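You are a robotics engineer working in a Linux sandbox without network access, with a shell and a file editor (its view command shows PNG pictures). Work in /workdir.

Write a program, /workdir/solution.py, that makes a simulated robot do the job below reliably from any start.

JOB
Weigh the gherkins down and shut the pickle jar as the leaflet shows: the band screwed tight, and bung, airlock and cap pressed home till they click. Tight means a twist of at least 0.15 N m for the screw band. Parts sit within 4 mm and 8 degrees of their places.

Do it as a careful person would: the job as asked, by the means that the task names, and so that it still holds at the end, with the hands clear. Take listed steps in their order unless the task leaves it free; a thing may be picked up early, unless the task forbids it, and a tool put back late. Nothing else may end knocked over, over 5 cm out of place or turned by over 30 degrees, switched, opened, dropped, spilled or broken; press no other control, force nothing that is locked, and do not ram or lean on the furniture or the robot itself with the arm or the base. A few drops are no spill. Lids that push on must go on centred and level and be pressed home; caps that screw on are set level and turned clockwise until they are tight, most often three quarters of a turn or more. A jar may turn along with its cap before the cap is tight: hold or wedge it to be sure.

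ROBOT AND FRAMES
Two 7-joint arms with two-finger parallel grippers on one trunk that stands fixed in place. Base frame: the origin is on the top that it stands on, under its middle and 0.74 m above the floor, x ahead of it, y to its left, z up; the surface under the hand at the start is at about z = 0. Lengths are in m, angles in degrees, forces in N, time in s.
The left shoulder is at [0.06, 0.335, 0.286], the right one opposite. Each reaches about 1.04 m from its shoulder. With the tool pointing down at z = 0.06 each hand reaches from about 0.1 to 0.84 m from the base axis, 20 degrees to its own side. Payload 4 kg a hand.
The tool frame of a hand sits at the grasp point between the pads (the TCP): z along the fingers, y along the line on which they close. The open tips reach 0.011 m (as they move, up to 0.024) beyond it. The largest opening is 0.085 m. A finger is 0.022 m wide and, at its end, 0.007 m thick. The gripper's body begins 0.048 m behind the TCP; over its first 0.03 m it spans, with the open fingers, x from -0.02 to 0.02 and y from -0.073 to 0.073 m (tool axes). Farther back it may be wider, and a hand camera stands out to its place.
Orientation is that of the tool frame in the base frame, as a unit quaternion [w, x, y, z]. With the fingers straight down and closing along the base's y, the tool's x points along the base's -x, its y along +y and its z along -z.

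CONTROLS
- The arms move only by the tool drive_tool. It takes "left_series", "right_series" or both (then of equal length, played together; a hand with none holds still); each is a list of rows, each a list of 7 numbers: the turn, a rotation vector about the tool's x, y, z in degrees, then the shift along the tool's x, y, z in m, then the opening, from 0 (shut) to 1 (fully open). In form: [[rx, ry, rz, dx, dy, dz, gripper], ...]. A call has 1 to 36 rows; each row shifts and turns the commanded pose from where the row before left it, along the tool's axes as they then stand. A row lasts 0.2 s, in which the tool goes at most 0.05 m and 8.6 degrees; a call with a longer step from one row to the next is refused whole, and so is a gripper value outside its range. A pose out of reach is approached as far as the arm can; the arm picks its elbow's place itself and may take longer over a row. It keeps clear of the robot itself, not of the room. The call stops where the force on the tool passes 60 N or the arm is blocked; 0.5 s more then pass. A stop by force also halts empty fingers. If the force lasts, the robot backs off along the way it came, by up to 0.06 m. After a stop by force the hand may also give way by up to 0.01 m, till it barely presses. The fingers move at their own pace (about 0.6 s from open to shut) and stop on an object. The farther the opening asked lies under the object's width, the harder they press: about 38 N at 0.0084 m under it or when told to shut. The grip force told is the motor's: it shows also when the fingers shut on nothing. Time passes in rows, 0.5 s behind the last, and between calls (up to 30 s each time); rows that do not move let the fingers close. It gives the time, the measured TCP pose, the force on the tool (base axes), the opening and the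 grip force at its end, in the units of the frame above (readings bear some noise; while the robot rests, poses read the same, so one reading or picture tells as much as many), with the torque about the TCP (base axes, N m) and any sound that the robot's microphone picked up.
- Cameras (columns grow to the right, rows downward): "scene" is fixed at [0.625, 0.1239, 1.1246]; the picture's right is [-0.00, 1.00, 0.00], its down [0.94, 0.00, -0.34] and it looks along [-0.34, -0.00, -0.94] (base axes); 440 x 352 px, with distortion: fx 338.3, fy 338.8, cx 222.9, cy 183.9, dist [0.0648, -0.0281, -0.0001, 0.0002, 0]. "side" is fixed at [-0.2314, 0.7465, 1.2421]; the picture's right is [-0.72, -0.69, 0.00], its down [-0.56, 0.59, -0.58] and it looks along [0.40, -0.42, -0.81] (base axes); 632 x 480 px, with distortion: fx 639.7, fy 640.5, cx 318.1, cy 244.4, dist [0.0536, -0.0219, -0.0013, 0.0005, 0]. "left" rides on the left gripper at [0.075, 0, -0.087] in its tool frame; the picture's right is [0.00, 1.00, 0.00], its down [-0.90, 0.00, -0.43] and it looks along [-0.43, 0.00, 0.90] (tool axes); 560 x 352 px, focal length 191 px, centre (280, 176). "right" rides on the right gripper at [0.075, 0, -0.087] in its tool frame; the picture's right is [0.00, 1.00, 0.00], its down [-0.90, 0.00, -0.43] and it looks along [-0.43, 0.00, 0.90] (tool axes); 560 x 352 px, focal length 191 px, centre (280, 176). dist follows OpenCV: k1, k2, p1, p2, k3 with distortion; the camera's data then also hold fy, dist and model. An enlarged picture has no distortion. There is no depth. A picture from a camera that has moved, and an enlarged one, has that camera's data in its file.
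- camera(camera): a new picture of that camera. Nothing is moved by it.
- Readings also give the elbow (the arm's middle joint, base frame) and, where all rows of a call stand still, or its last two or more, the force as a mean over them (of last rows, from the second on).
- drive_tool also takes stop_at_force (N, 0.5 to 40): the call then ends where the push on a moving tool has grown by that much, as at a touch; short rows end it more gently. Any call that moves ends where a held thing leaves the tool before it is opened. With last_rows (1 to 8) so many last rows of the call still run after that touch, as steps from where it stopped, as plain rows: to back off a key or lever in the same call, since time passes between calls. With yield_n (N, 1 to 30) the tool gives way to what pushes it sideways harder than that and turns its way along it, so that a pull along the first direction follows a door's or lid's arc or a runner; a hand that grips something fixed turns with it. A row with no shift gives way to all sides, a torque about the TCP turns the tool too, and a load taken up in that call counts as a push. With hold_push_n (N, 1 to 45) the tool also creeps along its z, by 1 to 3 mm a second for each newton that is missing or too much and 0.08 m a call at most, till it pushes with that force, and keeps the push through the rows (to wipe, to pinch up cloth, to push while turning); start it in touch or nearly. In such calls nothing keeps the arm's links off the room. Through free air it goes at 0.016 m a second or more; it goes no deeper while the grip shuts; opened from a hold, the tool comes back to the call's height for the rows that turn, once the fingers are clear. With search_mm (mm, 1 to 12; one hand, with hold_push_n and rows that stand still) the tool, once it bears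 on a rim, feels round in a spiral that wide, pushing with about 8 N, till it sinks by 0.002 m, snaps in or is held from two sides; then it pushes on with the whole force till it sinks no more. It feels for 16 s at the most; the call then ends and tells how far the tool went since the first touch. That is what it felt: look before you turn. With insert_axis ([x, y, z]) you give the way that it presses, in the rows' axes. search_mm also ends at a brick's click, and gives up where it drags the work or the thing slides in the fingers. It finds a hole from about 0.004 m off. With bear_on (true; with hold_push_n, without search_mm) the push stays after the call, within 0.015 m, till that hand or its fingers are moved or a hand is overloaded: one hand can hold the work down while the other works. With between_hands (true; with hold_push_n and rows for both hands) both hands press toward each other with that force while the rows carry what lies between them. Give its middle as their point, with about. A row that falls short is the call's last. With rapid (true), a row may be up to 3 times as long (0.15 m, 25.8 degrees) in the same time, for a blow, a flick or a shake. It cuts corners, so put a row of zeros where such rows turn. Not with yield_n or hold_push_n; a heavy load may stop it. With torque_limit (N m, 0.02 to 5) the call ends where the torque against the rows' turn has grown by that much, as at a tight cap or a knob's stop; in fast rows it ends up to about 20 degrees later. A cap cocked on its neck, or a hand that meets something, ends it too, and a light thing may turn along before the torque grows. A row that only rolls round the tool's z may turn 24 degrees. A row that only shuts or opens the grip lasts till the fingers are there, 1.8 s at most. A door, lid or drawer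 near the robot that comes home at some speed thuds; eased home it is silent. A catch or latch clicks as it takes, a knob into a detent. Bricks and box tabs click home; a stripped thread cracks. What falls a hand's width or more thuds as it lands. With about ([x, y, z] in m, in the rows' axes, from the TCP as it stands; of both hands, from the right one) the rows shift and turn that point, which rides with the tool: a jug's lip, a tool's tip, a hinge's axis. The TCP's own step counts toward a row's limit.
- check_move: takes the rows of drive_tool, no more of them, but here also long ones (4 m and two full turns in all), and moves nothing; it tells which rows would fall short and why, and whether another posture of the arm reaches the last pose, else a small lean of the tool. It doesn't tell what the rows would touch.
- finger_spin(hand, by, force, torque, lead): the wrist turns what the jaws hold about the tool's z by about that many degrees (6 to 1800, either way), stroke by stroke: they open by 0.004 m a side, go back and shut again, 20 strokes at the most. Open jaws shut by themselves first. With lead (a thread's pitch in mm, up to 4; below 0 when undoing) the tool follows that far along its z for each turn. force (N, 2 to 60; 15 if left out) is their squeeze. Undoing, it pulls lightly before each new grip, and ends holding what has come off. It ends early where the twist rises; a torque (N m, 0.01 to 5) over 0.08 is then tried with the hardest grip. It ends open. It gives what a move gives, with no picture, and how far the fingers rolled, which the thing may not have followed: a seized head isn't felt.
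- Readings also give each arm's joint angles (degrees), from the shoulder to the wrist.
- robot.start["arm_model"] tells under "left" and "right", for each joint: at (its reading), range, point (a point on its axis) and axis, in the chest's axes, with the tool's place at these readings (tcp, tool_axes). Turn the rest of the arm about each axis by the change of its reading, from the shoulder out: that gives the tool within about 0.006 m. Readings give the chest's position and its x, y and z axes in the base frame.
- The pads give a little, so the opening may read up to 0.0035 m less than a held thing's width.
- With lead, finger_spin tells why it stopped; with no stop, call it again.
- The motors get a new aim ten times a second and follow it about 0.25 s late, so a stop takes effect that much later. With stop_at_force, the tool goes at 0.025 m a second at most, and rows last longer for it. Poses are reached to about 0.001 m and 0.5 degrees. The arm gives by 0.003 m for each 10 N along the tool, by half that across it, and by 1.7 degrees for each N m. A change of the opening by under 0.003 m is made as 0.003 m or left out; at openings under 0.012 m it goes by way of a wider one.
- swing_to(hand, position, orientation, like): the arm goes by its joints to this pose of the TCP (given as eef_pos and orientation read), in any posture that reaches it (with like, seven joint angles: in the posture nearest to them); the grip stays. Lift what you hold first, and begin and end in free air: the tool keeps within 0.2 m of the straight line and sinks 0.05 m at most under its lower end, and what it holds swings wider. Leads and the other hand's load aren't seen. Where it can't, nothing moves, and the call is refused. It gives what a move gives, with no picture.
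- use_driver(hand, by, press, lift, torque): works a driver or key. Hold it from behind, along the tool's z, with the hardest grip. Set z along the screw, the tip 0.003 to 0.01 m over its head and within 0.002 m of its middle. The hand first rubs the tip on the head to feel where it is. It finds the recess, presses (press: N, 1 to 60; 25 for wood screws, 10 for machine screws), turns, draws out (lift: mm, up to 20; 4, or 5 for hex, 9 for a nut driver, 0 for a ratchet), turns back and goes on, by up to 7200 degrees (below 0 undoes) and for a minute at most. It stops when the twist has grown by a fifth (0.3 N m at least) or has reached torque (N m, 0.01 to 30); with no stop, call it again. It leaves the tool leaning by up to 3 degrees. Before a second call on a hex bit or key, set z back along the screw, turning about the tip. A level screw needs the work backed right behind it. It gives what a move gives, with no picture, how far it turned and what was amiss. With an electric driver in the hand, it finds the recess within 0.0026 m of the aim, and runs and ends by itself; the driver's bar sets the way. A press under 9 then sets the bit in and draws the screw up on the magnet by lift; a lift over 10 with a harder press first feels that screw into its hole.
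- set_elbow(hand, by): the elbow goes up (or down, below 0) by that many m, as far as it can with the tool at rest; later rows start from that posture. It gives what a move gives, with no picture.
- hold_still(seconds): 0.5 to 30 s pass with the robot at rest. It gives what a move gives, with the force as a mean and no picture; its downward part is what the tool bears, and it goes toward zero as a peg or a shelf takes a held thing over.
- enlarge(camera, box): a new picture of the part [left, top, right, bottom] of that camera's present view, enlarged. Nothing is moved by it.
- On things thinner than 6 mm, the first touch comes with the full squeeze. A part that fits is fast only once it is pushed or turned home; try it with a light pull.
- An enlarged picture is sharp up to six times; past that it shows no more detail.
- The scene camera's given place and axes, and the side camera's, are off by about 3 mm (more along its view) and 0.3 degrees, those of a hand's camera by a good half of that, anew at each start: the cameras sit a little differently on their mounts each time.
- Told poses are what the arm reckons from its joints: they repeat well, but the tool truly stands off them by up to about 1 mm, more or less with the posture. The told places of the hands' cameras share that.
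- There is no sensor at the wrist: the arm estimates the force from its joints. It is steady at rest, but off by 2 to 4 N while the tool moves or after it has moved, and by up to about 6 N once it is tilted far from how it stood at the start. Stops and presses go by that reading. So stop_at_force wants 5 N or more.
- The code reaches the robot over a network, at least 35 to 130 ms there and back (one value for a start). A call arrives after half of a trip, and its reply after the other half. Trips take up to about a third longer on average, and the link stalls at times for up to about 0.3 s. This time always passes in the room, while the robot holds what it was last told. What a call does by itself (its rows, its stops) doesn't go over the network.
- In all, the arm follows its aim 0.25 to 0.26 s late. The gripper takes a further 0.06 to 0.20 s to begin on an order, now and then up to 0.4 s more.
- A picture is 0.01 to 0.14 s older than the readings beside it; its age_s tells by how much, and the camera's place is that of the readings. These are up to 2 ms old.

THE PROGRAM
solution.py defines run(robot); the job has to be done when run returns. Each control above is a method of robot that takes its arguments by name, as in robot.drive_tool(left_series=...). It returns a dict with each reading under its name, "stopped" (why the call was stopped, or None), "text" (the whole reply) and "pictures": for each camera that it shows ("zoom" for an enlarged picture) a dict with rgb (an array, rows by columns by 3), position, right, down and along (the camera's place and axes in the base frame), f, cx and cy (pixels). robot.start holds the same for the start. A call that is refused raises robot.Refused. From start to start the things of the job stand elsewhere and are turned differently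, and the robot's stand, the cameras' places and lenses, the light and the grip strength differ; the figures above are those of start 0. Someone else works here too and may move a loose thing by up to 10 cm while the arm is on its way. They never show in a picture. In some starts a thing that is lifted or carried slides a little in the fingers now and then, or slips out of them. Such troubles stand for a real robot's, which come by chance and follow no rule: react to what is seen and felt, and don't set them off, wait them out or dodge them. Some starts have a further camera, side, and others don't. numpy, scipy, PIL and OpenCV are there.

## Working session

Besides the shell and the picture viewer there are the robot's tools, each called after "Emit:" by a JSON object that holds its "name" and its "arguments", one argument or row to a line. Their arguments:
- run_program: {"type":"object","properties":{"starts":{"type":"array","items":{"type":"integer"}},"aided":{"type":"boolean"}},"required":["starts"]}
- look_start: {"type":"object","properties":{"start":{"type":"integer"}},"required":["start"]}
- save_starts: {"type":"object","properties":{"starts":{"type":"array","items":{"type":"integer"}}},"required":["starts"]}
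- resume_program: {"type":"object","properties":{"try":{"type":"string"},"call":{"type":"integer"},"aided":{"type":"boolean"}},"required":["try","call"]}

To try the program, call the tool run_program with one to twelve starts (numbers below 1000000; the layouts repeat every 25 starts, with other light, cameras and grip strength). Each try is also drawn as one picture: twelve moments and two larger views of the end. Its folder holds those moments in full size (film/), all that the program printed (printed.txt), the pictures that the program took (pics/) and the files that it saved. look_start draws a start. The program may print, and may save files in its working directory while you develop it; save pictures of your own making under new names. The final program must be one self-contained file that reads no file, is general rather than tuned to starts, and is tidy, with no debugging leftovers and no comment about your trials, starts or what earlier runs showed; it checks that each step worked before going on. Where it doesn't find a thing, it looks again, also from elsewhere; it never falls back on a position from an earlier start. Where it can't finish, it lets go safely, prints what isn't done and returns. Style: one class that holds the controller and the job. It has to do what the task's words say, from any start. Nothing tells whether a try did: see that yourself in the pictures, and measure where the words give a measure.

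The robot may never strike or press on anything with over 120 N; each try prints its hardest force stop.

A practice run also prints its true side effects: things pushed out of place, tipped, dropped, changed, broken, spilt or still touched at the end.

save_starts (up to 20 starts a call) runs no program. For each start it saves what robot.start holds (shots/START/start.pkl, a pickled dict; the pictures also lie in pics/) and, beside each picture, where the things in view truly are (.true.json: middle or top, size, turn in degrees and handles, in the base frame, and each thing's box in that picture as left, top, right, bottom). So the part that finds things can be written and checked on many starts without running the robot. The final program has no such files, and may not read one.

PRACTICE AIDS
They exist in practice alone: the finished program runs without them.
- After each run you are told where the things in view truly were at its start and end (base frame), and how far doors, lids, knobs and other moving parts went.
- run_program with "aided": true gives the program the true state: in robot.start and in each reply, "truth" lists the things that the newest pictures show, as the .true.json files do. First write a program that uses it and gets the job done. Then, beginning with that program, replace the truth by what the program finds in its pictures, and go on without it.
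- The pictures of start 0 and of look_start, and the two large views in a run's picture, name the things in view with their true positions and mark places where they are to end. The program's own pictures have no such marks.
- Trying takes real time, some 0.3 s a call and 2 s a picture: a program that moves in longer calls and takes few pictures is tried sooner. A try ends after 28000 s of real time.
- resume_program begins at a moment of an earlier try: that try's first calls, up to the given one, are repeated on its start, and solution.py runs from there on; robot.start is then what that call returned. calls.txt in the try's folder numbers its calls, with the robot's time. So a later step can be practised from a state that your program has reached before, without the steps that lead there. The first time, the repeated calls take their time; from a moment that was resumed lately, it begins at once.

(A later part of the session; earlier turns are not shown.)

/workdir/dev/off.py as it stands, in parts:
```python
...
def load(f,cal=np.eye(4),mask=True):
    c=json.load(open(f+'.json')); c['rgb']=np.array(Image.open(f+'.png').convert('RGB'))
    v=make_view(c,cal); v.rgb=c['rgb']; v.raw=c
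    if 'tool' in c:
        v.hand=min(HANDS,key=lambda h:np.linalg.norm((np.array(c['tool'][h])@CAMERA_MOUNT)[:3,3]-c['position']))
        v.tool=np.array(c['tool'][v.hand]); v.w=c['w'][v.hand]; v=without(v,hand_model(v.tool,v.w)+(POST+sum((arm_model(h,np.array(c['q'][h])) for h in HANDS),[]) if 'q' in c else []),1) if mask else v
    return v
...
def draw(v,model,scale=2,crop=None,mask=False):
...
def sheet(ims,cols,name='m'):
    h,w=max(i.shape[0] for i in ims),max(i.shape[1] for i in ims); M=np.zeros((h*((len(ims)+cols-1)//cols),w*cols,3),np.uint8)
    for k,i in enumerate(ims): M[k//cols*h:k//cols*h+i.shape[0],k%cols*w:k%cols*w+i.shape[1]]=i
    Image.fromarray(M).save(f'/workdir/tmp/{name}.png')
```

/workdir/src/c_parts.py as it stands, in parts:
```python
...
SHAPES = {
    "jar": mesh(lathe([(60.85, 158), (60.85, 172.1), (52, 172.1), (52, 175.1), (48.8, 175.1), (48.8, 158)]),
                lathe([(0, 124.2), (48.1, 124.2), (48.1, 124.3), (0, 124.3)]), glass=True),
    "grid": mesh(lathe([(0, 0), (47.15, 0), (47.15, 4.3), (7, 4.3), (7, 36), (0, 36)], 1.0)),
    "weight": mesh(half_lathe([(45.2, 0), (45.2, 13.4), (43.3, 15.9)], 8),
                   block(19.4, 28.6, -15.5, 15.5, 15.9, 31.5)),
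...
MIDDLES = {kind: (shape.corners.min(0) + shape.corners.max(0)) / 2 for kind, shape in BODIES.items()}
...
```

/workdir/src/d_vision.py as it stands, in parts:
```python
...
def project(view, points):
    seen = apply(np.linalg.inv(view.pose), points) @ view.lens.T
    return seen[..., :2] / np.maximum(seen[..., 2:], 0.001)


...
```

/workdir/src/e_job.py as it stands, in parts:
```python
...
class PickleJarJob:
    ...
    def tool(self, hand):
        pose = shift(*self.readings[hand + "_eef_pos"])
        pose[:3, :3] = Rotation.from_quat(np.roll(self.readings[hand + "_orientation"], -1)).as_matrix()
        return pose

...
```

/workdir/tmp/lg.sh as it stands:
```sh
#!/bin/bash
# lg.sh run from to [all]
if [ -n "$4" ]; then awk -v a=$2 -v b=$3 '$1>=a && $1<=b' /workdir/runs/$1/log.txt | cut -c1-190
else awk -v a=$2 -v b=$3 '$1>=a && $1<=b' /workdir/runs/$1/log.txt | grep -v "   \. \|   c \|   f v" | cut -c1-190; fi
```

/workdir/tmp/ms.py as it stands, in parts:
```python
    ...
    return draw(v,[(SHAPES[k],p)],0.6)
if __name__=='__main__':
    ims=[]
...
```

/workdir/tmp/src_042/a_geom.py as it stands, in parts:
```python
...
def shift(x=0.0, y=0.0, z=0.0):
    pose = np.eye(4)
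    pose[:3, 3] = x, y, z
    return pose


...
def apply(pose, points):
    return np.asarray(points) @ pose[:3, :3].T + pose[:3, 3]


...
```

```bash
cd /workdir; tmp/lg.sh 043_start5 555 598 a| head -80; tmp/lg.sh 043_start32 465 484 a; tmp/lg.sh 043_start31 470 483 a
```

```text
 555       . drive l (290.3,-41.1,246.8 y-45 t179.6) F [-1.6 -1.2  0.3] w0.0/24  Mz0.05
 555   = press left bung -> True 
 555  = fit_part bung -> None 
 555  { fit_part cup
 555   { pick cup
 555    = plan cup -> (7.729,left,18) 
 556       . drive l (290.4,-41.1,246.4 y-45 t179.6) F [-1.7 -1.1  0.4] w85.3/0  Mz0.05
 557       . swing l (371.5,102.6,306.6 y-45 t179.8) F [-0.6 -1.6 -3.2] w85.3/0  [-36  11   0  94   0  75   9]
 558       . swing l (501.2,308.9,96.0 y-100 t150.9) F [-2.1 -2.5  0. ] w85.3/0  [ 16  41   0  98 -31  59 136]
 560        f v560 [4.0, 4.0, 0.5, 0.3, 0.3, 7.0] su 0.73 [ 2.2 -2.7 -0.2 -0.1  0.  -6.2]
 560        c cup [(0.32, [486.0, 232.0]), (0.08, [549.0, 268.0])]
 560        f v560 [4.0, 4.0, 0.5, 0.3, 0.3, 7.0] su 0.74 [ 4.2  1.3 -0.2 -0.1  0.  -5.3]
 560        f v560 [4.0, 4.0, 0.5, 0.3, 0.3, 7.0] su 0.36 [-3.4  0.2 -0.   0.   0.  -4.4]
 560        f v560 [4.0, 4.0, 0.5, 0.3, 0.3, 7.0] su 0.48 [ 4.   3.4 -0.  -0.   0.  -7.9]
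 560        f v560 [4.0, 4.0, 0.5, 0.3, 0.3, 7.0] su 0.42 [ 6.   7.3 -0.1 -0.   0.  -7.2]
 560    = measure left cup -> True (487.6,233.9,15.0 y74 t84.3)T(496,263,18 f-8 y-53 t84)
 560    = plan cup -> (7.237,left,18) 
 561       . drive l (501.9,309.3,96.2 y-100 t150.9) F [-2.6 -2.6  0.2] w48.4/0  Mz0.23
 562       . swing l (508.3,305.5,95.7 y-106 t150.9) F [-2.5 -3.4 -1.5] w48.4/0  [ 15  43  -1  93 -28  62 137]
 563        . drive l (502.2,284.5,56.6 y-107 t150.4) F [-0.4 -1.6 -0.4] w48.4/0  Mz-0.03
 564         . drive l (497.8,270.4,30.5 y-106 t150.6) F [-0.2 -1.4  0.3] w48.4/0  Mz0.02
 564     = feel left -> 0.0004582 
 565        . drive l (497.8,270.0,30.6 y-106 t151.0) F [ 0.1 -2.6 -1. ] w33.6/35  Mz-0.06
 565    = close_on left -> True 
 566       . drive l (497.9,271.1,60.4 y-106 t151.0) F [-1.8 -2.2 -0.9] w33.6/35  Mz0.06
 568        f v568 [1.0, 0.4, 0.4, 0.4, 0.6, 0.7] su 0.85 [-1.  -0.   0.2 -0.  -0.1  0.1]
 568        f v568 [5.0, 0.4, 5.0, 0.6, 8.0, 1.0] su 0.82 [-1.4 -0.1  0.6 -0.  -0.3  0.1]
 568    = measure_hold -> None cup(487.6,235.8,43.8 y78 t84.2)T(496,265,48 f22 y-45 t85)
 568   = pick cup -> True 
 568   { lower cup
 569       . swing l (317.9,144.5,331.2 y-150 t124.8) F [-0.1 -0.3 -1.2] w32.8/32  [-81   9  -2 119  50  85  46]
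 570       . swing l (237.7,6.2,271.5 y-150 t125.0) F [-0.1 -1.4 -2.2] w32.8/32  [-96  30   1 100  42  90  39]
 572        f v572 [3.0, 3.0, 0.5, 0.0, 0.0, 3.0] su 0.70 [ 0.8 -0.3  0.   0.   0.   3.9]
 572        f v572 [1.2, 1.2, 0.0, 0.0, 0.0, 0.0] su 0.14 [-0.7 -0.1  0.   0.   0.   0. ]
 572    = sight -> True (289.1,-43.5,0.0 y4 t0.0)T(289,-42,88 f0 y-93 t0)
 573       . swing l (279.6,-46.6,265.3 y-150 t124.8) F [ 1.5 -0.8 -3.4] w32.8/32  [-91  36   2  89  45  90  45]
 575        f v575 [1.0, 0.4, 0.4, 0.4, 0.6, 0.7] su 0.64 [ 1.1  0.1 -0.   0.   0.1 -0. ]
 575        f v575 [5.0, 0.4, 5.0, 0.6, 8.0, 1.0] su 0.67 [ 2.3  0.   0.4  0.   5.9 -0.1]
 575    = measure_hold -> None cup(289.2,-40.6,226.4 y30 t0.2)T(289,-41,256 f222 y-136 t6)
 576       . drive l (280.3,-47.2,253.8 y-150 t124.8) F [ 0.1 -0.1 -2.3] w32.8/32  Mz0.05
 577       . drive l (280.3,-46.9,246.2 y-150 t124.3) F [ 0.  -0.1 -1.2] w32.8/33  Mz0.16
 578       . drive l (279.6,-47.4,247.6 y-150 t124.9) F [ 0.1 -0.5 -2.3] w32.8/32  Mz0.17
 579       . drive l (280.1,-46.1,245.7 y-150 t124.9) F [ 0.2 -0.1 -2.8] w32.8/32  Mz0.14
 580       . drive l (280.5,-47.3,247.1 y-150 t124.5) F [-0.7 -1.6 -3.3] w32.8/32  Mz0.24
 581        . drive l (280.4,-46.1,241.4 y-150 t124.1) F [-0.5  0.2 -3.4] w32.8/32 STOP Mz0.05
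 582        . drive l (280.8,-46.4,241.3 y-150 t124.4) F [-0.8  0.  -2.9] w32.8/32 STOP Mz0.16
 582    = feel left -> 0.0202 (291.3,-40.3,202.2 y30 t0.3)
 583      >> drive_tool ['the left tool went since the first touch: [-0.0004, -0.0001, -0.0148]', 'heard: snap', 'stopped in row 8 (left hand): it sank and bears again, or is held from two s
 583       . drive l (280.5,-46.5,226.5 y-150 t122.1) F [-0.8  0.8  0.3] w32.8/33 STOP Mz0.06
 584       . drive l (280.5,-46.5,226.5 y-150 t122.1) F [-0.5  0.8 -0.5] w32.8/32  Mz0.05
 584   = lower cup -> True 
 585      . drive l (280.5,-46.3,226.6 y-150 t122.4) F [-0.4  1.2 -0.6] w32.8/21  Mz0.03
 586      . drive l (280.6,-46.3,226.6 y-150 t122.4) F [-0.7  0.5 -0.8] w54.0/0  Mz0.03
 587      . drive l (243.9,-67.0,253.2 y-150 t122.5) F [ 0.2 -1.  -1.4] w54.0/0  Mz0.26
 587   { press left cup 1
 588      >> swing_to ['heard: pop']
 588       . swing l (290.3,-40.9,296.9 y-45 t179.9) F [-2.7 -1.  -2.5] w54.0/0  [-58  18  -1  86   0  76 -13]
 589       . drive l (290.2,-40.9,296.8 y-45 t179.9) F [-2.7 -1.  -2.3] w26.0/0  Mz0.01
 590       . drive l (290.3,-40.8,287.5 y-45 t179.8) F [-0.5 -1.2 -0.6] w26.0/0  Mz0.07
 591        . drive l (289.7,-41.3,272.6 y-45 t179.9) F [-0.9 -1.   0.3] w26.0/0 STOP Mz0.11
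 592        . drive l (290.0,-41.1,272.6 y-45 t179.7) F [-1.  -1.2  1.3] w26.0/0 STOP Mz0.08
 592    = feel left -> 0.004741 
 593      >> drive_tool ['heard: snap']
 593       . drive l (288.8,-43.8,270.1 y-45 t178.9) F [-6.1 -0.3 21.4] w25.6/11  Mz0.02
 594       . drive l (290.0,-41.7,270.7 y-45 t179.6) F [-2.4  0.2  7.3] w26.5/1  Mz0.03
 595       . drive l (290.2,-40.4,292.3 y-45 t179.9) F [-4.  -1.9 -1.7] w26.0/0  Mz-0.04
 595   = press left cup -> True 
 595  = fit_part cup -> None 
 595  { fit_part float
 595   { pick float
 595    = plan float -> (11.54,left,212) 
 596       . drive l (290.3,-40.3,291.9 y-45 t180.0) F [-4.  -1.8 -1.8] w85.3/0  Mz-0.05
 597       . swing l (160.3,-59.7,281.4 y-145 t171.7) F [ 0.1 -0.7 -0.4] w85.3/0  [-78  12  -4  98   9  66  60]
 598       . swing l (173.8,-85.3,132.1 y-150 t170.0) F [-1.5 -0.5 -0.1] w85.3/0  [-80  31  -2 102  13  52  60]
 465        . drive l (327.5,95.1,226.7 y-150 t99.1) F [2.5 0.3 0.9] w33.1/39 STOP Mz-0.22
 466        . drive l (327.5,95.1,226.7 y-150 t99.2) F [2.9 0.1 1. ] w33.1/40 STOP Mz-0.12
 466    = feel left -> 0.005117 (339.3,102.0,187.1 y30 t0.2)
 466   = lower cup -> True 
 467      . drive l (327.5,95.2,226.7 y-151 t99.1) F [3.6 0.7 0.8] w33.1/19  Mz-0.03
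 468      . drive l (327.5,95.2,226.6 y-151 t99.1) F [3.4 0.6 0.5] w54.0/0  Mz-0.03
 469      . drive l (284.8,70.4,235.0 y-150 t99.4) F [ 3.3  1.7 -0.2] w54.0/0  Mz-0.25
 469   { press left cup 1
 470       . swing l (290.0,101.8,347.0 y-30 t179.7) F [-0.2  0.2  0.6] w54.0/0  [-47   2   3  97   0  81 -14]
 471       . swing l (339.8,102.1,296.2 y-30 t179.7) F [ 1.6 -0.5  1.4] w54.0/0  [-38   8   0  99   0  72  -9]
 472       . drive l (339.6,102.0,296.5 y-30 t179.7) F [ 1.  -0.4  1.1] w25.9/0  Mz-0.02
 473       . drive l (339.5,101.9,287.8 y-30 t179.8) F [ 0.8 -1.   1.7] w25.9/0  Mz0.01
 474        . drive l (339.6,101.8,272.5 y-30 t179.7) F [-1.3 -0.3  1.6] w26.4/0 STOP Mz-0.08
 475        . drive l (339.9,101.5,272.5 y-30 t179.6) F [-0.2 -0.1  1.9] w25.9/0 STOP Mz-0.01
 475    = feel left -> 0.004657 
 476      >> drive_tool ['heard: snap']
 476       . drive l (339.3,99.5,264.3 y-30 t179.6) F [-3.9 -1.4 14.5] w26.9/0  Mz-0.03
 477       . drive l (338.9,99.6,264.5 y-30 t179.5) F [-2.  -3.3  3.5] w26.4/0  Mz-0.04
 478       . drive l (339.4,104.0,296.2 y-30 t179.6) F [ 0.   0.  -0.4] w25.9/0  Mz-0.09
 478   = press left cup -> False 
 479       . drive l (339.5,104.0,296.2 y-30 t179.4) F [ 0.6 -1.   1.2] w84.7/0  Mz-0.01
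 480       . swing l (295.9,126.2,256.2 y-30 t179.4) F [ 0.1 -0.9  1. ] w84.7/0  [-39   4  -2 112   1  64 -12]
 482        f v482 [1.0, 1.0, 0.5, 0.0, 0.0, 1.0] su 0.94 [ 0.2  0.5 -0.1  0.   0.   0. ]
 482        f v482 [1.2, 1.2, 0.0, 0.0, 0.0, 0.0] su 0.00 [0. 0. 0. 0. 0. 0.]
 482    = sight -> True (339.4,103.2,0.0 y1 t0.0)T(339,103,88 f0 y-93 t0)
 482       f v482 [2.0, 2.0, 2.0, 2.0, 2.0, 0.0] su 0.82 [ 1.3  1.4  0.8 -3.7  0.5  0. ]
 482   = inspect left cup -> (340.4,101.5,186.9 y30 t3.8) T(341,104,217 f185 y54 t3)
 482   = sits cup -> True 
 482  = fit_part cup -> None 
 482  { fit_part float
 482   { pick float
 482    = plan float -> (18.6,left,1197) 
 483       . drive l (296.2,126.1,256.3 y-30 t179.4) F [ 0.3 -1.   0.9] w84.7/0  Mz0.11
 484       . swing l (323.1,175.2,307.0 y-30 t179.5) F [ 0.3 -0.7 -0.7] w84.7/0  [-33   0   2 106   0  73  -1]
 470      . drive l (491.3,31.1,225.7 y-135 t124.8) F [-0.3  2.8 -0.7] w33.6/17  Mz-0.22
 471      . drive l (491.3,31.1,225.6 y-135 t124.8) F [-0.5  2.7 -1.2] w54.1/0  Mz-0.21
 472      . drive l (462.4,2.7,254.0 y-135 t125.0) F [ 0.8  3.3 -3.2] w54.1/0  Mz-0.38
 472   { press left cup 1
 473       . swing l (463.2,7.2,283.9 y-135 t125.0) F [-0.1  2.3 -4.2] w54.1/0  [-66  40   0  77  50  90  56]
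 474       . swing l (499.7,39.2,297.5 y-30 t179.9) F [ 0.2  0.4 -0.5] w54.1/0  [-34  31   1  67   0  83  -3]
 475       . drive l (499.7,39.1,297.1 y-30 t180.0) F [ 0.3  0.8 -0.9] w25.9/0  Mz-0.19
 476       . drive l (499.4,39.3,287.3 y-30 t180.0) F [0.6 0.4 0.1] w25.9/0  Mz-0.01
 477        . drive l (499.5,39.1,272.3 y-30 t180.0) F [0.1 0.1 1.1] w25.9/0 STOP Mz-0.01
 478        . drive l (499.9,39.1,272.3 y-30 t180.0) F [-0.3  0.4  1.2] w25.9/0 STOP Mz-0.02
 478    = feel left -> 0.004438 
 479      >> drive_tool ['heard: snap']
 479       . drive l (500.5,38.9,270.4 y-30 t179.6) F [-2.8  2.6 20.3] w28.5/2  Mz0.00
 480       . drive l (500.2,38.8,271.2 y-30 t179.5) F [0.1 1.3 9.4] w21.8/0  Mz-0.08
 481      >> drive_tool ['stopped in row 3 (left hand): the held thing left the tool; the commanded pose is now the measured one']
 481       . drive l (499.6,40.2,286.3 y-30 t179.7) F [-0.3  0.3 -1.2] w25.6/0 STOP Mz-0.30
 481   = press left cup -> True 
 481  = fit_part cup -> None 
 481  { fit_part float
 481   { pick float
 481    = plan float -> (9.401,left,709) 
 482       . drive l (499.6,40.3,285.8 y-30 t179.5) F [-0.2  0.1 -1.2] w85.1/0  Mz-0.30
 483       . swing l (450.9,46.7,336.8 y-30 t179.7) F [ 1.5  1.4 -1.2] w85.1/0  [-36  24   0  70   0  86  -6]
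```

```bash
cd /workdir; cat tmp/ov.py; tmp/lg.sh 043_start35 393 414 a
```

```text
# usage: ov.py run cols scale n1 n2 ... : overlays held + built models
exec(open('/workdir/dev/off.py').read())
import sys
run=sys.argv[1]; cols=int(sys.argv[2]); sc=float(sys.argv[3]); ims=[]
for n in sys.argv[4:]:
    raw=n.endswith('r'); n=n.rstrip('r')
    c=json.load(open(f'/workdir/runs/{run}/v{n}.json'))
    v=load(f'/workdir/runs/{run}/v{n}',np.array(c['cal']))
    m=[]
    if c['held']: m=[(SHAPES[kind_of(c['held'][0])],v.tool@np.array(c['held'][1]))]
    else: m=[(SHAPES[kind_of(k)],np.array(p)) for k,p in c['built'].items() if k in('lid','band','bung','cup','cap') or 'lid' not in c['built']]
    im=cv2.resize(v.rgb,None,fx=sc,fy=sc,interpolation=cv2.INTER_CUBIC) if raw else draw(v,m,sc)
    cv2.putText(im,n,(4,16),0,0.6,(255,255,0),2); ims.append(im)
sheet(ims,cols)
 393        f v393 [1.0, 0.4, 0.4, 0.4, 0.6, 0.7] su 0.00 [ 0. -0.  0. -0. -0.  0.]
 393        f v393 [5.0, 0.4, 5.0, 0.6, 8.0, 1.0] su 0.00 [ 0. -0.  0. -0. -0.  0.]
 393    = measure_hold -> None bung(149.3,325.4,29.6 y-0 t0.1)T(149,325,41 f30 y67 t1)
 393   = pick bung -> True 
 393   { lower bung
 394       . swing l (209.2,244.7,265.8 y0 t135.5) F [-2.9 -0.3 -0.2] w20.1/8  [-13  18   0 111  -9  94 -10]
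 395       . swing l (274.4,6.0,278.4 y30 t135.2) F [-2.1  1.3  0.6] w20.1/8  [-27  27  -2  95 -36  87 -47]
 397        f v397 [3.0, 3.0, 0.5, 0.0, 0.0, 3.0] su 0.77 [ 0.9 -0.3  0.3  0.   0.  -0.6]
 397        f v397 [1.2, 1.2, 0.0, 0.0, 0.0, 0.0] su 0.91 [1.  0.8 0.  0.  0.  0. ]
 397    = sight -> True (293.2,-38.8,0.0 y-1 t0.0)T(293,-38,88 f0 y-102 t0)
 398       . swing l (302.4,-34.1,253.8 y30 t135.1) F [-1.2  1.8  1.1] w20.1/8  [-29  34  -2  88 -37  85 -49]
 400        f v400 [1.0, 0.4, 0.4, 0.4, 0.6, 0.7] su 0.56 [-0.2  0.2 -0.4 -0.1 -1.   0.3]
 400        f v400 [5.0, 0.4, 5.0, 0.6, 8.0, 1.0] su 0.62 [ 0.6  0.2 -1.4 -0.2 -1.9  0.4]
 400    = measure_hold -> None bung(295.0,-38.4,218.4 y30 t2.0)T(294,-38,229 f218 y97 t1)
 401       . drive l (301.0,-34.7,241.1 y30 t137.2) F [-0.8  0.4  1.2] w25.7/44  Mz0.03
 402       . drive l (300.3,-34.5,233.7 y31 t137.1) F [-3.2  1.   0.9] w26.0/44  Mz0.14
 403       . drive l (300.3,-34.8,234.4 y30 t137.4) F [-2.6  2.8  0. ] w26.0/44  Mz0.27
 404       . drive l (301.7,-34.0,233.1 y30 t136.8) F [-2.   1.5  0.1] w26.0/44  Mz0.18
 405       . drive l (300.4,-34.4,234.2 y31 t137.5) F [-2.5  0.6 -1.3] w26.0/44  Mz0.14
 406        . drive l (300.3,-35.4,227.0 y30 t137.3) F [-2.4  1.7 -0.7] w26.0/44 STOP Mz0.26
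 407        . drive l (300.2,-35.2,226.5 y30 t137.2) F [-3.6  2.  -0.5] w26.0/44 STOP Mz0.39
 408        . drive l (300.3,-35.4,226.6 y31 t137.4) F [-2.4  1.2  0.7] w26.0/44 STOP Mz0.28
 408    = feel left -> 0.01479 (294.2,-39.1,190.7 y30 t0.2)
 409      >> drive_tool ['the left tool went since the first touch: [0.0022, -0.0012, -0.0047]', 'stopped in row 8 (left hand): it sank and bears again, or is held from two sides; the comman
 409       . drive l (302.3,-36.6,221.6 y35 t135.0) F [-1.6  0.9  0.9] w26.0/44 STOP Mz0.18
 410       . drive l (302.3,-36.6,221.6 y35 t135.0) F [-2.1  1.5  0.9] w26.0/44  Mz0.16
 411       . drive l (301.2,-34.4,254.6 y31 t137.2) F [-0.8  0.  -2.1] w26.0/44  Mz-0.04
 413        f v413 [1.0, 0.4, 0.4, 0.4, 0.6, 0.7] su 0.52 [-0.   0.4 -0.2 -0.  -1.   0.2]
 413        f v413 [5.0, 0.4, 5.0, 0.6, 8.0, 1.0] su 0.64 [ 3.1  0.  -5.5 -0.1  2.1  0.3]
 413    = measure_hold -> None bung(301.2,-34.7,220.4 y30 t2.1)T(294,-38,229 f218 y98 t1)
 414       . swing l (276.6,5.7,279.3 y31 t135.2) F [-0.9  0.   1.3] w26.0/44  [-26  27  -2  94 -36  87 -48]
```

```bash
cd /workdir; python tmp/ov.py 043_start35 3 0.9 393r 400r 413r 419 428 434
```

```text
(no output)
```

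View /workdir/tmp/m.png

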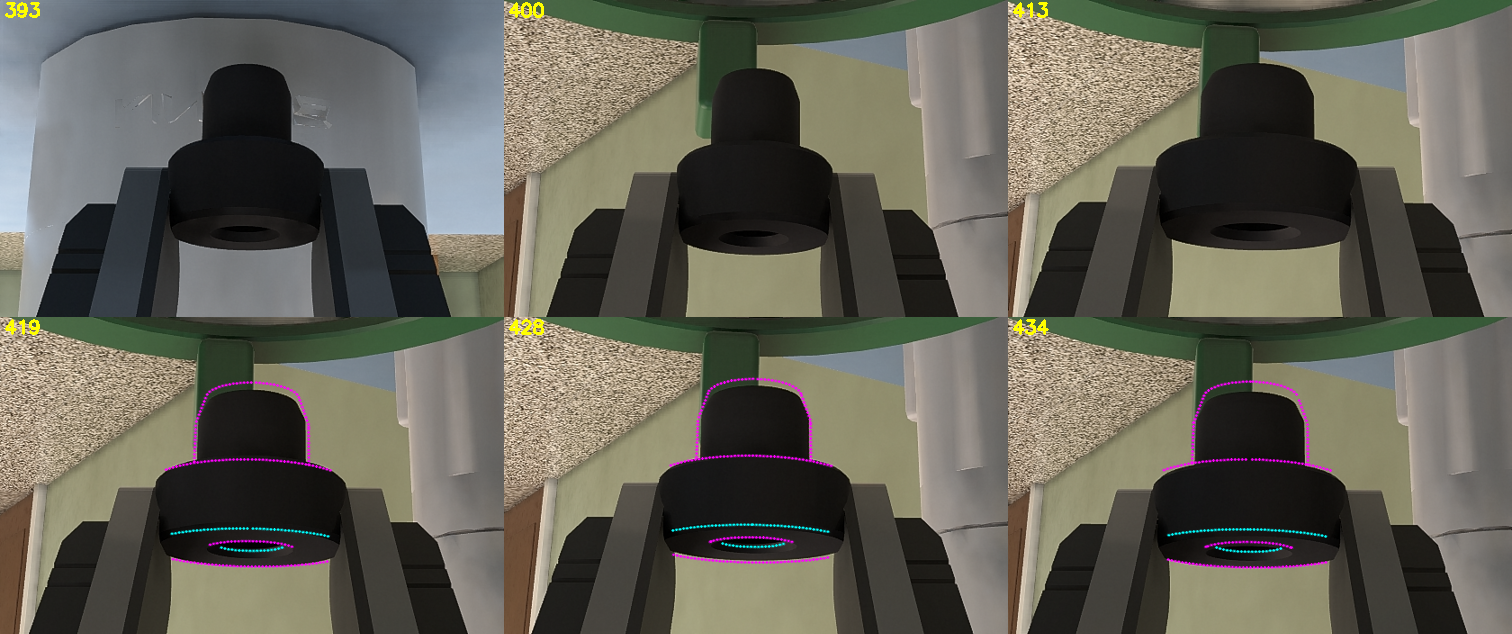

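```bash
cd /workdir; for r in 29 40 36 5 38 27; do echo == $r; awk '/{ lower bung/{p=1} /= lower bung/{p=0; print} p' runs/043_start$r/log.txt | grep -v "swing\|   f v" | cut -c1-150 | grep -A2 "= feel\|measure_hold\|= sight\|= lower" | grep -v "^--" | grep -v "\. drive.*w[0-9./]*  Mz" ; done
```

```text
== 29
 394    = sight -> True (498.8,50.6,0.0 y-0 t0.0)T(499,50,88 f0 y-10 t0)
 397    = measure_hold -> None bung(499.3,51.7,218.7 y-30 t0.7)T(499,52,229 f218 y80 t0)
 404    = feel left -> 0.01543 (498.4,50.9,191.4 y-30 t0.2)
 405      >> drive_tool ['the left tool went since the first touch: [-0.001, -0.0004, -0.0022]', 'stopped in row 8 (left hand): it sank and bears agai
 405       . drive l (498.7,50.1,225.4 y-31 t177.6) F [-0.7  1.   0.6] w26.0/21 STOP Mz-0.02
 409    = measure_hold -> None bung(500.5,49.9,220.9 y-30 t3.0)T(498,51,229 f217 y83 t3)
 412    = sight -> True (498.8,50.7,0.0 y-0 t0.0)T(499,50,88 f0 y-10 t0)
 415    = measure_hold -> None bung(498.1,51.3,218.0 y-30 t0.2)T(496,53,226 f213 y83 t6)
 420    = feel left -> 0.0187 (498.7,51.2,194.7 y-30 t0.3)
 421      >> drive_tool ['the left tool went since the first touch: [0.0044, -0.0014, -0.0024]', 'stopped in row 8 (left hand): it sank and bears agai
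 421       . drive l (503.5,49.9,225.0 y-32 t173.7) F [-2.9  0.2 -0.8] w26.0/21 STOP Mz-0.03
 425    = measure_hold -> None bung(498.6,51.9,217.3 y-30 t0.6)T(496,53,226 f213 y83 t5)
 428    = sight -> True (498.6,50.7,0.0 y0 t0.0)T(499,50,88 f0 y-10 t0)
 431    = measure_hold -> None bung(499.7,51.7,218.2 y-30 t0.3)T(497,53,227 f214 y83 t5)
 438    = feel left -> 0.0179 (500.1,51.0,193.9 y-30 t0.2)
 439      >> drive_tool ['the left tool went since the first touch: [-0.0016, -0.0004, -0.002]']
 443    = measure_hold -> None bung(498.7,51.7,213.4 y-30 t5.7)T(497,52,223 f211 y83 t5)
 446    = sight -> True (498.9,50.7,0.0 y1 t0.0)T(499,50,88 f0 y-9 t0)
 449    = measure_hold -> None bung(498.9,52.4,217.9 y-30 t0.2)T(498,53,228 f217 y83 t0)
 456    = feel left -> 0.01609 (499.1,51.3,192.1 y-30 t0.1)
 457      >> drive_tool ['the left tool went since the first touch: [-0.0025, -0.0006, -0.0039]', 'stopped in row 8 (left hand): it sank and bears aga
 457       . drive l (499.5,49.2,222.2 y-31 t170.2) F [ 0.9 -1.  -2.5] w26.0/20 STOP Mz-0.01
 461    = measure_hold -> None bung(500.6,51.7,220.3 y-30 t4.6)T(499,52,230 f218 y83 t4)
 464    = sight -> True (498.7,50.8,0.0 y0 t0.0)T(499,51,88 f0 y-9 t0)
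 467    = measure_hold -> None bung(498.6,50.6,218.1 y15 t0.2)T(497,50,228 f217 y128 t0)
 474    = feel left -> 0.008391 (499.4,51.2,184.3 y15 t0.2)
 474   = lower bung -> True 
== 40
 368    = sight -> True (340.2,2.6,0.0 y-0 t0.0)T(340,2,88 f0 y-91 t0)
 371    = measure_hold -> None bung(340.9,1.6,216.8 y-60 t1.2)T(339,3,225 f214 y-67 t2)
 378    = feel left -> 0.01787 (339.1,3.4,193.9 y-60 t0.3)
 379      >> drive_tool ['the left tool went since the first touch: [0.0003, 0.0009, -0.006]', 'stopped in row 8 (left hand): it sank and bears again,
 379       . drive l (338.7,4.5,226.3 y-45 t174.6) F [-2.3 -0.8  1.8] w25.9/32 STOP Mz0.07
 383    = measure_hold -> None bung(340.3,2.6,218.6 y-60 t5.5)T(339,3,229 f216 y-68 t6)
 386    = sight -> True (340.3,2.4,0.0 y-0 t0.0)T(340,2,88 f0 y-91 t0)
 389    = measure_hold -> None bung(339.9,2.8,217.9 y-60 t0.2)T(340,3,229 f217 y-68 t1)
 396    = feel left -> 0.01397 (339.7,2.8,190.0 y-60 t0.3)
 397      >> drive_tool ['the left tool went since the first touch: [0.0021, -0.0013, -0.0051]', 'stopped in row 8 (left hand): it sank and bears agai
 397       . drive l (343.4,-0.5,223.6 y-45 t164.7) F [-3.7 -0.5  2.2] w25.5/32 STOP Mz-0.09
 398   = lower bung -> True 
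== 36
 437    = sight -> True (341.3,0.1,0.0 y0 t0.0)T(341,0,88 f0 y-92 t0)
 441    = measure_hold -> None bung(341.4,-0.6,216.1 y-45 t0.7)T(340,0,227 f216 y67 t0)
 448    = feel left -> 0.01483 (341.8,1.2,190.8 y-45 t0.3)
 449      >> drive_tool ['the left tool went since the first touch: [0.0011, -0.0018, -0.0007]', 'stopped in row 8 (left hand): it sank and bears agai
 449       . drive l (341.0,-0.4,219.6 y-44 t174.2) F [-2.3  0.5  3.5] w25.9/35 STOP Mz-0.15
 450   = lower bung -> True 
== 5
 498    = sight -> True (288.3,-43.2,0.0 y-0 t0.0)T(289,-43,88 f0 y-97 t0)
 501    = measure_hold -> None bung(295.4,-38.9,219.4 y30 t1.9)T(289,-41,228 f215 y-53 t4)
 508    = feel left -> 0.01907 (289.4,-40.4,195.1 y30 t0.1)
 511    = measure_hold -> None bung(289.2,-41.0,217.5 y30 t0.4)T(283,-43,226 f214 y-52 t2)
 514    = sight -> True (288.5,-43.4,0.0 y-0 t0.0)T(289,-43,88 f0 y-97 t0)
 517    = measure_hold -> None bung(289.5,-41.1,218.6 y30 t0.1)T(283,-43,227 f215 y-52 t2)
 524    = feel left -> 0.01919 (289.4,-40.6,195.2 y30 t0.1)
 527    = measure_hold -> None bung(289.6,-41.2,218.0 y30 t0.1)T(284,-43,226 f215 y-53 t2)
 530    = sight -> True (288.3,-43.2,0.0 y-0 t0.0)T(289,-43,88 f0 y-97 t0)
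 533    = measure_hold -> None bung(291.2,-40.8,217.8 y30 t0.0)T(285,-43,226 f215 y-53 t2)
 540    = feel left -> 0.01881 (290.6,-40.7,194.8 y30 t0.0)
 541      >> drive_tool ['the left tool went since the first touch: [0.0049, 0.0016, -0.0099]', 'stopped in row 8 (left hand): it sank and bears again
 541       . drive l (295.5,-39.1,221.5 y14 t141.4) F [-2.2 -1.8 -1.5] w25.6/34 STOP Mz0.04
 542   = lower bung -> True 
== 38
 411    = sight -> True (290.1,51.3,0.0 y-0 t0.0)T(290,51,88 f0 y-94 t0)
 414    = measure_hold -> None bung(287.8,51.5,218.2 y60 t0.4)T(288,52,230 f219 y-172 t0)
 419    = feel right -> 0.01146 (289.7,52.9,187.4 y60 t0.4)
 420      >> drive_tool ['the right tool went since the first touch: [-0.0001, 0.0006, -0.0039]', 'stopped in row 8 (right hand): it sank and bears ag
 420       . drive r (290.8,53.8,222.2 y43 t176.8) F [ 0.3 -0.8 -2.1] w26.0/30 STOP Mz0.03
 421   = lower bung -> True 
== 27
 387    = sight -> True (340.3,-41.8,0.0 y0 t0.0)T(342,-41,88 f0 y-100 t0)
 390    = measure_hold -> None bung(340.7,-41.9,217.7 y-30 t0.4)T(342,-42,229 f218 y37 t1)
 394    = feel right -> 0.01406 (340.8,-40.5,190.0 y-30 t0.4)
 395      >> drive_tool ['the right tool went since the first touch: [-0.0027, -0.0022, -0.0054]', 'stopped in row 8 (right hand): it sank and bears a
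 395       . drive r (339.4,-42.9,222.0 y45 t179.4) F [0.4 0.5 1. ] w26.0/28 STOP Mz-0.10
 396   = lower bung -> True 
```

```bash
cd /workdir; cat src/d_vision.py; cat dev/off.py
```

```text
# ---------------------------------------------------------------- seeing
# A model is a list of (shape, pose).

def make_view(picture, correction):
    """A picture with its camera, a smoothed grey scale for each colour and its log colour ratios."""
    pose = shift(*picture["position"])
    pose[:3, :3] = np.array([picture["right"], picture["down"], picture["along"]]).T
    rgb = np.asarray(picture["rgb"], np.float32)
    smooth = cv2.GaussianBlur(rgb, (0, 0), 1.0) + 8
    red, green, blue = np.moveaxis(smooth, -1, 0)
    bright = smooth.max(2)
    return SimpleNamespace(
        pose=pose @ correction, size=rgb.shape[1::-1], clear=np.ones_like(bright),
        lens=np.array([[picture["f"], 0, picture["cx"] - 0.5], [0, picture["f"], picture["cy"] - 0.5], [0, 0, 1]]),
        tone=cv2.GaussianBlur(16 * np.sqrt(rgb), (0, 0), 0.9),
        colour=np.log(np.dstack([red / green, blue / green, bright / np.median(bright)])))


def project(view, points):
    seen = apply(np.linalg.inv(view.pose), points) @ view.lens.T
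    return seen[..., :2] / np.maximum(seen[..., 2:], 0.001)


def paint(size, polygons):
    mask = np.zeros(size[::-1], np.float32)
    for polygon in np.round(16 * np.clip(polygons, -20000, 20000)).astype(np.int32):
        cv2.fillConvexPoly(mask, polygon, 1.0, shift=4)
    return mask


def cover(view, model):
    """Mask of the pixels that a model takes up."""
    quads = np.concatenate([apply(pose, shape.quads) for shape, pose in model] + [np.zeros((0, 4, 3))])
    ahead = (apply(np.linalg.inv(view.pose), quads)[..., 2] > 0.01).all(1)
    return paint(view.size, project(view, quads[ahead]))


def without(view, model, margin=3):
    """The same view with a model's pixels left out."""
    blocked = cv2.dilate(cover(view, model), np.ones((2 * margin + 1,) * 2))
    return SimpleNamespace(**{**vars(view), "clear": view.clear * (1 - blocked)})


def heightened(view):
    """The same view with enough contrast to show clear plastic."""
    warmth = cv2.GaussianBlur(view.colour[..., 0] - view.colour[..., 1], (0, 0), 0.8)
    return SimpleNamespace(**{**vars(view), "tone": np.dstack([2.5 * view.tone, 900 * warmth])})


def sample(image, pixels):
    """Values of an image at rows of points; zero outside it."""
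    return cv2.remap(image, np.clip(pixels, -9, 9999).astype(np.float32), None, cv2.INTER_LINEAR)


def likeness(view, kind):
    """How well each pixel fits a thing's colour, from 0 to 1.

    The clear cup only greys the bluish table round about, and paper has blank patches, unlike the speckled floor.
    """
    if kind == "cup":
        warmth = view.colour[..., 0] - view.colour[..., 1]
        window = 2 * int(min(0.06 * view.lens[0, 0] / view.pose[2, 3], 120)) + 1
        ground = cv2.medianBlur(np.clip(128 + 200 * warmth, 0, 255).astype(np.uint8), window) / np.float32(200) - 0.64
        return np.clip(np.minimum((warmth - ground) / 0.08, (0.4 - warmth + ground) / 0.1), 0, 1) * (ground < 0.1)
    *typical, hue_spread, light_spread = COLOURS[kind]
    off = (view.colour - typical) / [hue_spread, hue_spread, light_spread]
    misfit = 0.5 * (off ** 2).sum(2)
    if kind == "leaflet":
        bright = view.colour[..., 2]
        grain = cv2.blur(np.abs(bright - cv2.blur(bright, (7, 7))), (9, 9))
        misfit += (cv2.erode(grain, np.ones((25, 25))) / 0.015) ** 2
    return np.exp(-misfit).astype(np.float32)


def hidden(eye, points, model):
    """Which points lie behind the opaque shapes of a model."""
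    rays = points - eye
    behind = np.zeros(len(points), bool)
    for shape, pose in model:
        if shape.glass:
            continue
        quads, normals = apply(pose, shape.quads) - eye, shape.normals @ np.linalg.inv(pose[:3, :3])
        height = (quads[:, 0] * normals).sum(1)
        quads, normals, height = quads[height < 0], normals[height < 0], height[height < 0]
        crossing = height / np.minimum(rays @ normals.T, -1e-12)
        hit = crossing < 1 - 0.6 * MM / np.linalg.norm(rays, axis=1, keepdims=True)
        for i in range(4):
            hit &= rays @ np.cross(quads[:, i - 1], quads[:, i]).T <= 1e-15
        behind |= hit.any(1)
    return behind


def visible_edges(view, model):
    """Points on the edges that the camera sees, their normals in the picture, and weights."""
    eye = view.pose[:3, 3]
    ends, weights = [], []
    for shape, pose in model:
        facing = ((apply(np.linalg.inv(pose), eye) - shape.quads[:, 0]) * shape.normals).sum(1) > 0
        first, second = facing[shape.edges[:, 2]], facing[shape.edges[:, 3]]
        chosen = (first != second) | (shape.crease & (first | shape.glass))
        ends.append(apply(pose, shape.corners[shape.edges[chosen, :2]]))
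        weights.append(np.where(first != second, 1.0, 0.4)[chosen])
    ends, weights = np.concatenate(ends), np.concatenate(weights)
    along = np.diff(project(view, ends), axis=1)[:, 0]
    length = np.clip(np.linalg.norm(along, axis=1), 1e-6, 600)
    total = np.cumsum(length)
    marks = np.arange(0, total[-1], max(4.0, total[-1] / 1600))
    edge = np.searchsorted(total, marks)
    points = ends[edge, 1] + ((total[edge] - marks) / length[edge])[:, None] * (ends[edge, 0] - ends[edge, 1])
    normals = along[edge, ::-1] * [1, -1] / (np.linalg.norm(along[edge], axis=1, keepdims=True) + 1e-9)
    pixels, weights = project(view, points), weights[edge]
    keep = sample(view.clear, pixels[None])[0] > 0.99
    keep[keep] = ~hidden(eye, points[keep], model)
    outline = keep & (weights == 1)
    if outline.any():
        keep &= outline | (cKDTree(pixels[outline]).query(pixels)[0] > 4)
    return points[keep], normals[keep], weights[keep]


def edge_profiles(view, pixels, normals, reach):
    """Edge strength across each normal, pixel by pixel, and how clearly that edge runs the right way."""
    steps = pixels[:, None] + np.arange(-reach - 1, reach + 2)[:, None] * normals[:, None]
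    sideways = normals[:, None, ::-1] * [1.5, -1.5]
    rows = [sample(view.tone, steps + side * sideways) for side in (-1, 0, 1)]
    middle = sum(rows) / 3
    seen = sample(cv2.erode(view.clear, np.ones((5, 5)), borderValue=0), steps)[:, 1:-1] > 0.99
    across = seen * np.linalg.norm(middle[:, 2:] - middle[:, :-2], axis=2) / 2
    aslant = np.linalg.norm(rows[2] - rows[0], axis=2)[:, 1:-1] / 3
    return across, np.maximum(across - 1.5 * aslant, 0) / (across + 3)


def nearest_edges(strength, clarity, width):
    """For each profile, the offset of the best edge near its middle, and how clear that edge is."""
    offsets = np.arange(strength.shape[1]) - strength.shape[1] // 2
    peak = (strength >= np.roll(strength, 1, 1)) & (strength > np.roll(strength, -1, 1))
    peak[:, [0, -1]] = False
    merit = peak * clarity * strength ** 0.25 * np.exp(-0.5 * (offsets / width) ** 2)
    row, best = np.arange(len(merit)), np.clip(merit.argmax(1), 1, len(offsets) - 2)
    before, top, after = (strength[row, best + i] for i in (-1, 0, 1))
    fine = np.clip(0.5 * (before - after) / np.minimum(before - 2 * top + after, -1e-6), -0.5, 0.5)
    return offsets[best] + fine, (peak * clarity)[row, best]


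def fit(views, model, frame, doubt):
    """The motion that lays a model's edges on those of the pictures, and the share of them found.

    doubt gives how far the model may be off along (in millimetres) and about the axes of frame. A random
    search that narrows step by step finds the right edges, and least squares then settle on them.
    """
    doubt = np.array(doubt, float) * ([MM] * 3 + [1] * 3)
    random = np.random.default_rng(0)
    state, support = np.zeros(6), 0.0

    def motion(value):
        return frame @ screw(value * doubt) @ np.linalg.inv(frame)

    for spread in (1.0, 0.4, 0.0, 0.0):
        moved = motion(state)
        nudges = [motion(state + 0.01 * unit) @ np.linalg.inv(moved) for unit in np.eye(6)]
        edges, slope, weights = [], [], []
        for view in views:
            points, normals, weight = visible_edges(view, [(shape, moved @ pose) for shape, pose in model])
            if len(points) >= 20:
                pixels = project(view, points)
                edges.append((view, pixels, normals))
                weights.append(weight)
                slope.append(np.stack([((project(view, apply(nudge, points)) - pixels) * normals).sum(1) / 0.01
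                                       for nudge in nudges], 1))
        if not edges:
            return moved, 0.0
        slope, weights = np.concatenate(slope), np.concatenate(weights)
        typical = spread * np.sqrt((slope ** 2).sum(1).mean())
        reach = int(np.clip(4 * typical, 5, 120))
        strength, clarity = np.concatenate([edge_profiles(*edge, reach) for edge in edges], 1).astype(np.float32)
        step = np.zeros(6)
        if spread:
            scatter = spread * np.eye(6)
            for blur in np.geomspace(max(typical / 5, 1), 1, 7):
                soft = cv2.GaussianBlur(clarity, (2 * int(3 * blur) + 1, 1), blur) * np.sqrt(blur)
                tries = step + random.normal(size=(600, 6)) @ scatter.T
                landing = np.clip(np.round(tries @ slope.T).astype(int) + reach, 0, 2 * reach)
                score = soft[np.arange(len(slope)), landing] @ weights / weights.sum()
                best = tries[np.argsort(0.004 * ((state + tries) ** 2).sum(1) - score)[:30]]
                step = best[:8].mean(0)
                scatter = np.linalg.cholesky(1.5 * np.cov(best.T) + 1e-5 * np.eye(6))
        else:
            offset, clear = nearest_edges(strength, clarity, 2.0)
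            for _ in range(8):
                miss = offset - slope @ step
                trust = 0.2 * weights * clear / (1 + (miss / 0.8) ** 2)
                step += np.linalg.solve(slope.T @ (trust[:, None] * slope) + np.eye(6),
                                        slope.T @ (trust * miss) - state - step)
            support = ((clear > 0.15) & (np.abs(offset - slope @ step) < 1.5)) @ weights / weights.sum()
        state = state + step
    return motion(state), support


def direction_field(image):
    """Edges as vectors at twice their angle, so that both signs of an edge count alike, and their power."""
    dx, dy = (cv2.Sobel(image, cv2.CV_32F, *order, scale=0.125).reshape(*image.shape[:2], -1)
              for order in ((1, 0), (0, 1)))
    return np.dstack([(dx * dx - dy * dy).sum(2), (2 * dx * dy).sum(2)]), (dx * dx + dy * dy).sum(2)


def from_above(views, kind, corner, size, pitch, height):
    """Edge directions, colour likeness and the number of views, over a level plane."""
    total = np.zeros((size[1], size[0], 4), np.float32)
    plane = np.array([[pitch, 0, corner[0]], [0, pitch, corner[1]], [0, 0, height], [0, 0, 1]])
    for view in views:
        mapping = view.lens @ np.linalg.inv(view.pose)[:3] @ plane
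        tone, like, seen = (cv2.warpPerspective(layer, mapping, size, flags=cv2.INTER_LINEAR | cv2.WARP_INVERSE_MAP)
                            for layer in (view.tone, likeness(view, kind), view.clear))
        depth = mapping[2, 0] * np.arange(size[0]) + mapping[2, 1] * np.arange(size[1])[:, None] + mapping[2, 2]
        seen = cv2.erode(seen, np.ones((5, 5))) * (depth > 0.02)
        field, power = direction_field(cv2.GaussianBlur(tone, (0, 0), 1.0))
        total += np.dstack([field / (power + 4)[..., None], like, np.ones_like(like)]) * seen[..., None]
    total[..., :3] /= np.maximum(total[..., 3:], 1)
    return cv2.split(total)


def match(layer, stamp):
    return cv2.filter2D(layer, -1, stamp, borderType=cv2.BORDER_CONSTANT)


def spot(views, kind, rest, middle, half, pitch, floor=0.0):
    """Likely places of a thing that rests in one way, best first, as (score, pose).

    The pictures are laid flat on the level of its outline, and outline and colour are matched there. The outline
    is taken from straight above, but for a single view, as that sees it in the middle.
    """
    pose, level, period = rest
    size = tuple(int(2 * extent / pitch) for extent in half)
    corner = np.array(middle[:2]) - half
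    *field, like, _ = from_above(views, kind, corner, size, pitch, floor + level)
    quads = apply(pose, (BRINE if kind == "jar" else SHAPES[kind]).quads)
    ray = views[0].pose[:3, 3] - [*middle[:2], floor + level] if len(views) == 1 else np.array([0, 0, 1])
    parallax = (level - quads[..., 2:]) * ray[:2] / ray[2]
    radius = int((np.linalg.norm(quads[..., :2], axis=2) + np.linalg.norm(parallax, axis=2)).max() / pitch) + 6
    best, turn = np.zeros(size[::-1], np.float32), np.zeros(size[::-1])
    for yaw in np.arange(0, period, min(np.degrees(4 / radius) + 1, 10)) if period else [0]:
        stamp = paint((2 * radius + 1,) * 2, (apply(rot(2, yaw), quads)[..., :2] + parallax) / pitch + radius)
        edges, power = direction_field(cv2.GaussianBlur(stamp, (0, 0), 1.2))
        line_score = sum(match(field[i], edges[..., i] / power.sum()) for i in (0, 1))
        around = cv2.dilate(stamp, np.ones((11, 11))) - cv2.dilate(stamp, np.ones((5, 5)))
        fill_score = match(like, stamp / stamp.sum() - 0.7 * around / around.sum())
        score = np.maximum(line_score, 0) * np.sqrt(np.maximum(fill_score, 0))
        turn[score > best] = yaw
        best = np.maximum(best, score)
    found = []
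    for _ in range(4):
        row, column = np.unravel_index(best.argmax(), best.shape)
        place = shift(*(corner + pitch * np.array([column, row])), floor)
        found.append((float(best[row, column]), place @ rot(2, turn[row, column]) @ pose))
        cv2.circle(best, (int(column), int(row)), int(0.7 * radius), 0, -1)
    return found


def spot_leaflet(views):
    """Score and pose of the leaflet: a leaning sheet of paper that faces the robot, with no paper around it."""
    pitch, corner, size, radius = 0.008, np.array([0.0, -0.7]), (140, 175), 38
    places = corner + pitch * np.dstack(np.meshgrid(np.arange(size[0]), np.arange(size[1])))
    across = np.arange(-0.256, 0.26, 0.004)
    levels = []
    for up in (-0.025, 0.02, 0.08, 0.15, 0.22, 0.275, 0.32):
        points = apply(LEAFLET_FACE, np.c_[across, 0 * across + up, 0 * across])
        inside = (np.abs(across) < 0.21) & (0 < up < 0.297)
        like = from_above(views, "leaflet", corner, size, pitch, max(points[0, 2], 0))[2]
        levels.append((points, np.where(inside, 1.0, -1.5), like))
    best, pose = 0.0, np.eye(4)
    for turn in spins(120):
        score = 0
        for points, votes, like in levels:
            stamp = np.zeros((2 * radius + 1,) * 2, np.float32)
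            columns, rows = np.round(apply(turn, points)[:, :2] / pitch + radius).astype(int).T
            np.add.at(stamp, (rows, columns), votes / (4 * len(across)))
            score = score + match(like, stamp)
        score *= places @ turn[:2, 1] > 0.2
        if score.max() > best:
            best, pose = float(score.max()), shift(*places.reshape(-1, 2)[score.argmax()]) @ turn
    return best, fit(views, [(SHAPES["leaflet"], pose)], pose, (15, 15, 0, 0, 0, 3))[0] @ pose


def gherkin_heading(view, jar):
    """Direction in which the gherkins lie at the surface of the brine."""
    size, pitch = 160, 0.0005
    along, across, *_ = from_above([view], "jar", jar[:2, 3] - size * pitch / 2, (size, size), pitch, 0.126)
    inside = cv2.circle(np.zeros((size, size), np.uint8), (size // 2, size // 2), size // 2, 1, -1) > 0
    field = along[inside] + 1j * across[inside]
    mean = field.sum()
    for _ in range(5):
        mean = (field * np.exp(-0.5 * (np.angle(field / mean) / 0.5) ** 2)).sum()
    return np.degrees(np.angle(mean)) / 2 + 90
for _f in('a_geom','b_mesh','c_parts','d_vision'): exec(open(f'/workdir/src/{_f}.py').read())
import json,glob,time,os
from PIL import Image
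np.set_printoptions(precision=2,suppress=True,linewidth=170)
NAMES={'pressing grid':'grid','rubber seal':'seal','jar lid':'lid','screw band':'band','rubber bung':'bung','airlock cup':'cup','airlock float':'float','airlock cap':'cap','seal holder':'cross','airlock holder':'rack','pickle jar':'jar','leaflet':'leaflet','marble weight':'weight'}
def load(f,cal=np.eye(4),mask=True):
    c=json.load(open(f+'.json')); c['rgb']=np.array(Image.open(f+'.png').convert('RGB'))
    v=make_view(c,cal); v.rgb=c['rgb']; v.raw=c
    if 'tool' in c:
        v.hand=min(HANDS,key=lambda h:np.linalg.norm((np.array(c['tool'][h])@CAMERA_MOUNT)[:3,3]-c['position']))
        v.tool=np.array(c['tool'][v.hand]); v.w=c['w'][v.hand]; v=without(v,hand_model(v.tool,v.w)+(POST+sum((arm_model(h,np.array(c['q'][h])) for h in HANDS),[]) if 'q' in c else []),1) if mask else v
    return v
def true_pose(t):
    k=NAMES[t['name']]; P=shift(*t['centre'][:2],max(0,t['foot_top_z'][0]))@rot(2,t['yaw'])
    return k,(P@shift(x=-0.0265) if k=='weight' else P)
def draw(v,model,scale=2,crop=None,mask=False):
    im=cv2.resize(v.rgb,None,fx=scale,fy=scale,interpolation=cv2.INTER_CUBIC)
    P,n,w=visible_edges(v,model); uv=(project(v,P)+0.5)*scale-0.5
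    for u,a in zip(uv,w): cv2.circle(im,(int(u[0]*16),int(u[1]*16)),12,(255,0,255) if a==1 else (0,255,255),-1,cv2.LINE_AA,4)
    if mask:
        c,_=cv2.findContours(cv2.resize(1-v.clear,None,fx=scale,fy=scale).astype(np.uint8),cv2.RETR_LIST,1); cv2.drawContours(im,c,-1,(255,255,0))
    if crop and len(uv):
        c=((uv.min(0)+uv.max(0))/2).astype(int); x=int(np.clip(c[0]-crop[0]//2,0,im.shape[1]-crop[0])); y=int(np.clip(c[1]-crop[1]//2,0,im.shape[0]-crop[1])); im=im[y:y+crop[1],x:x+crop[0]]
    return im
def sheet(ims,cols,name='m'):
    h,w=max(i.shape[0] for i in ims),max(i.shape[1] for i in ims); M=np.zeros((h*((len(ims)+cols-1)//cols),w*cols,3),np.uint8)
    for k,i in enumerate(ims): M[k//cols*h:k//cols*h+i.shape[0],k%cols*w:k%cols*w+i.shape[1]]=i
    Image.fromarray(M).save(f'/workdir/tmp/{name}.png')
```

```bash
cd /workdir; cat > tmp/bh.py <<'EOF'
exec(open('/workdir/dev/off.py').read())
import sys
items=[]
for f in sorted(glob.glob('/workdir/runs/04[0-3]_start*/v*.json')):
    c=json.load(open(f))
    if not c['held'] or c['held'][0]!='bung' or not c['truth'] or c['camera']=='scene': continue
    t=[t for t in c['truth'] if t['name']=='rubber bung']
    if not t: continue
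    v=load(f[:-5],np.array(c['cal']))
    P=v.tool@np.array(c['held'][1])
    px=project(v,apply(P,MIDDLES['bung'])[None])[0]
    if c['f']<700 or not(0.3<px[0]/v.size[0]<0.7 and 0.25<px[1]/v.size[1]<0.75): continue
    items.append((f,c,t[0],v,P))
if __name__=='__main__':
    print(len(items)); print(items[0][2])
    ims=[]
    for f,c,t,v,P in items:
        if t['tilt']<=0 and t['centre'][2]>0.1 and len(ims)<9:
            Q=shift(*t['centre'])@shift(z=-0.011)
            im=draw(v,[(SHAPES['bung'],Q)],0.9); cv2.putText(im,f[14:-5]+' w%.1f'%(v.w*1e3),(4,16),0,0.6,(255,255,0),2); ims.append(im)
    sheet(ims,3)
EOF
python tmp/bh.py
```

```text
82
{'name': 'rubber bung', 'centre': [0.486, 0.159, 0.041], 'size': [0.028, 0.028, 0.022], 'yaw': -23.0, 'tilt': 0, 'foot_top_z': [0.03, 0.052]}
```

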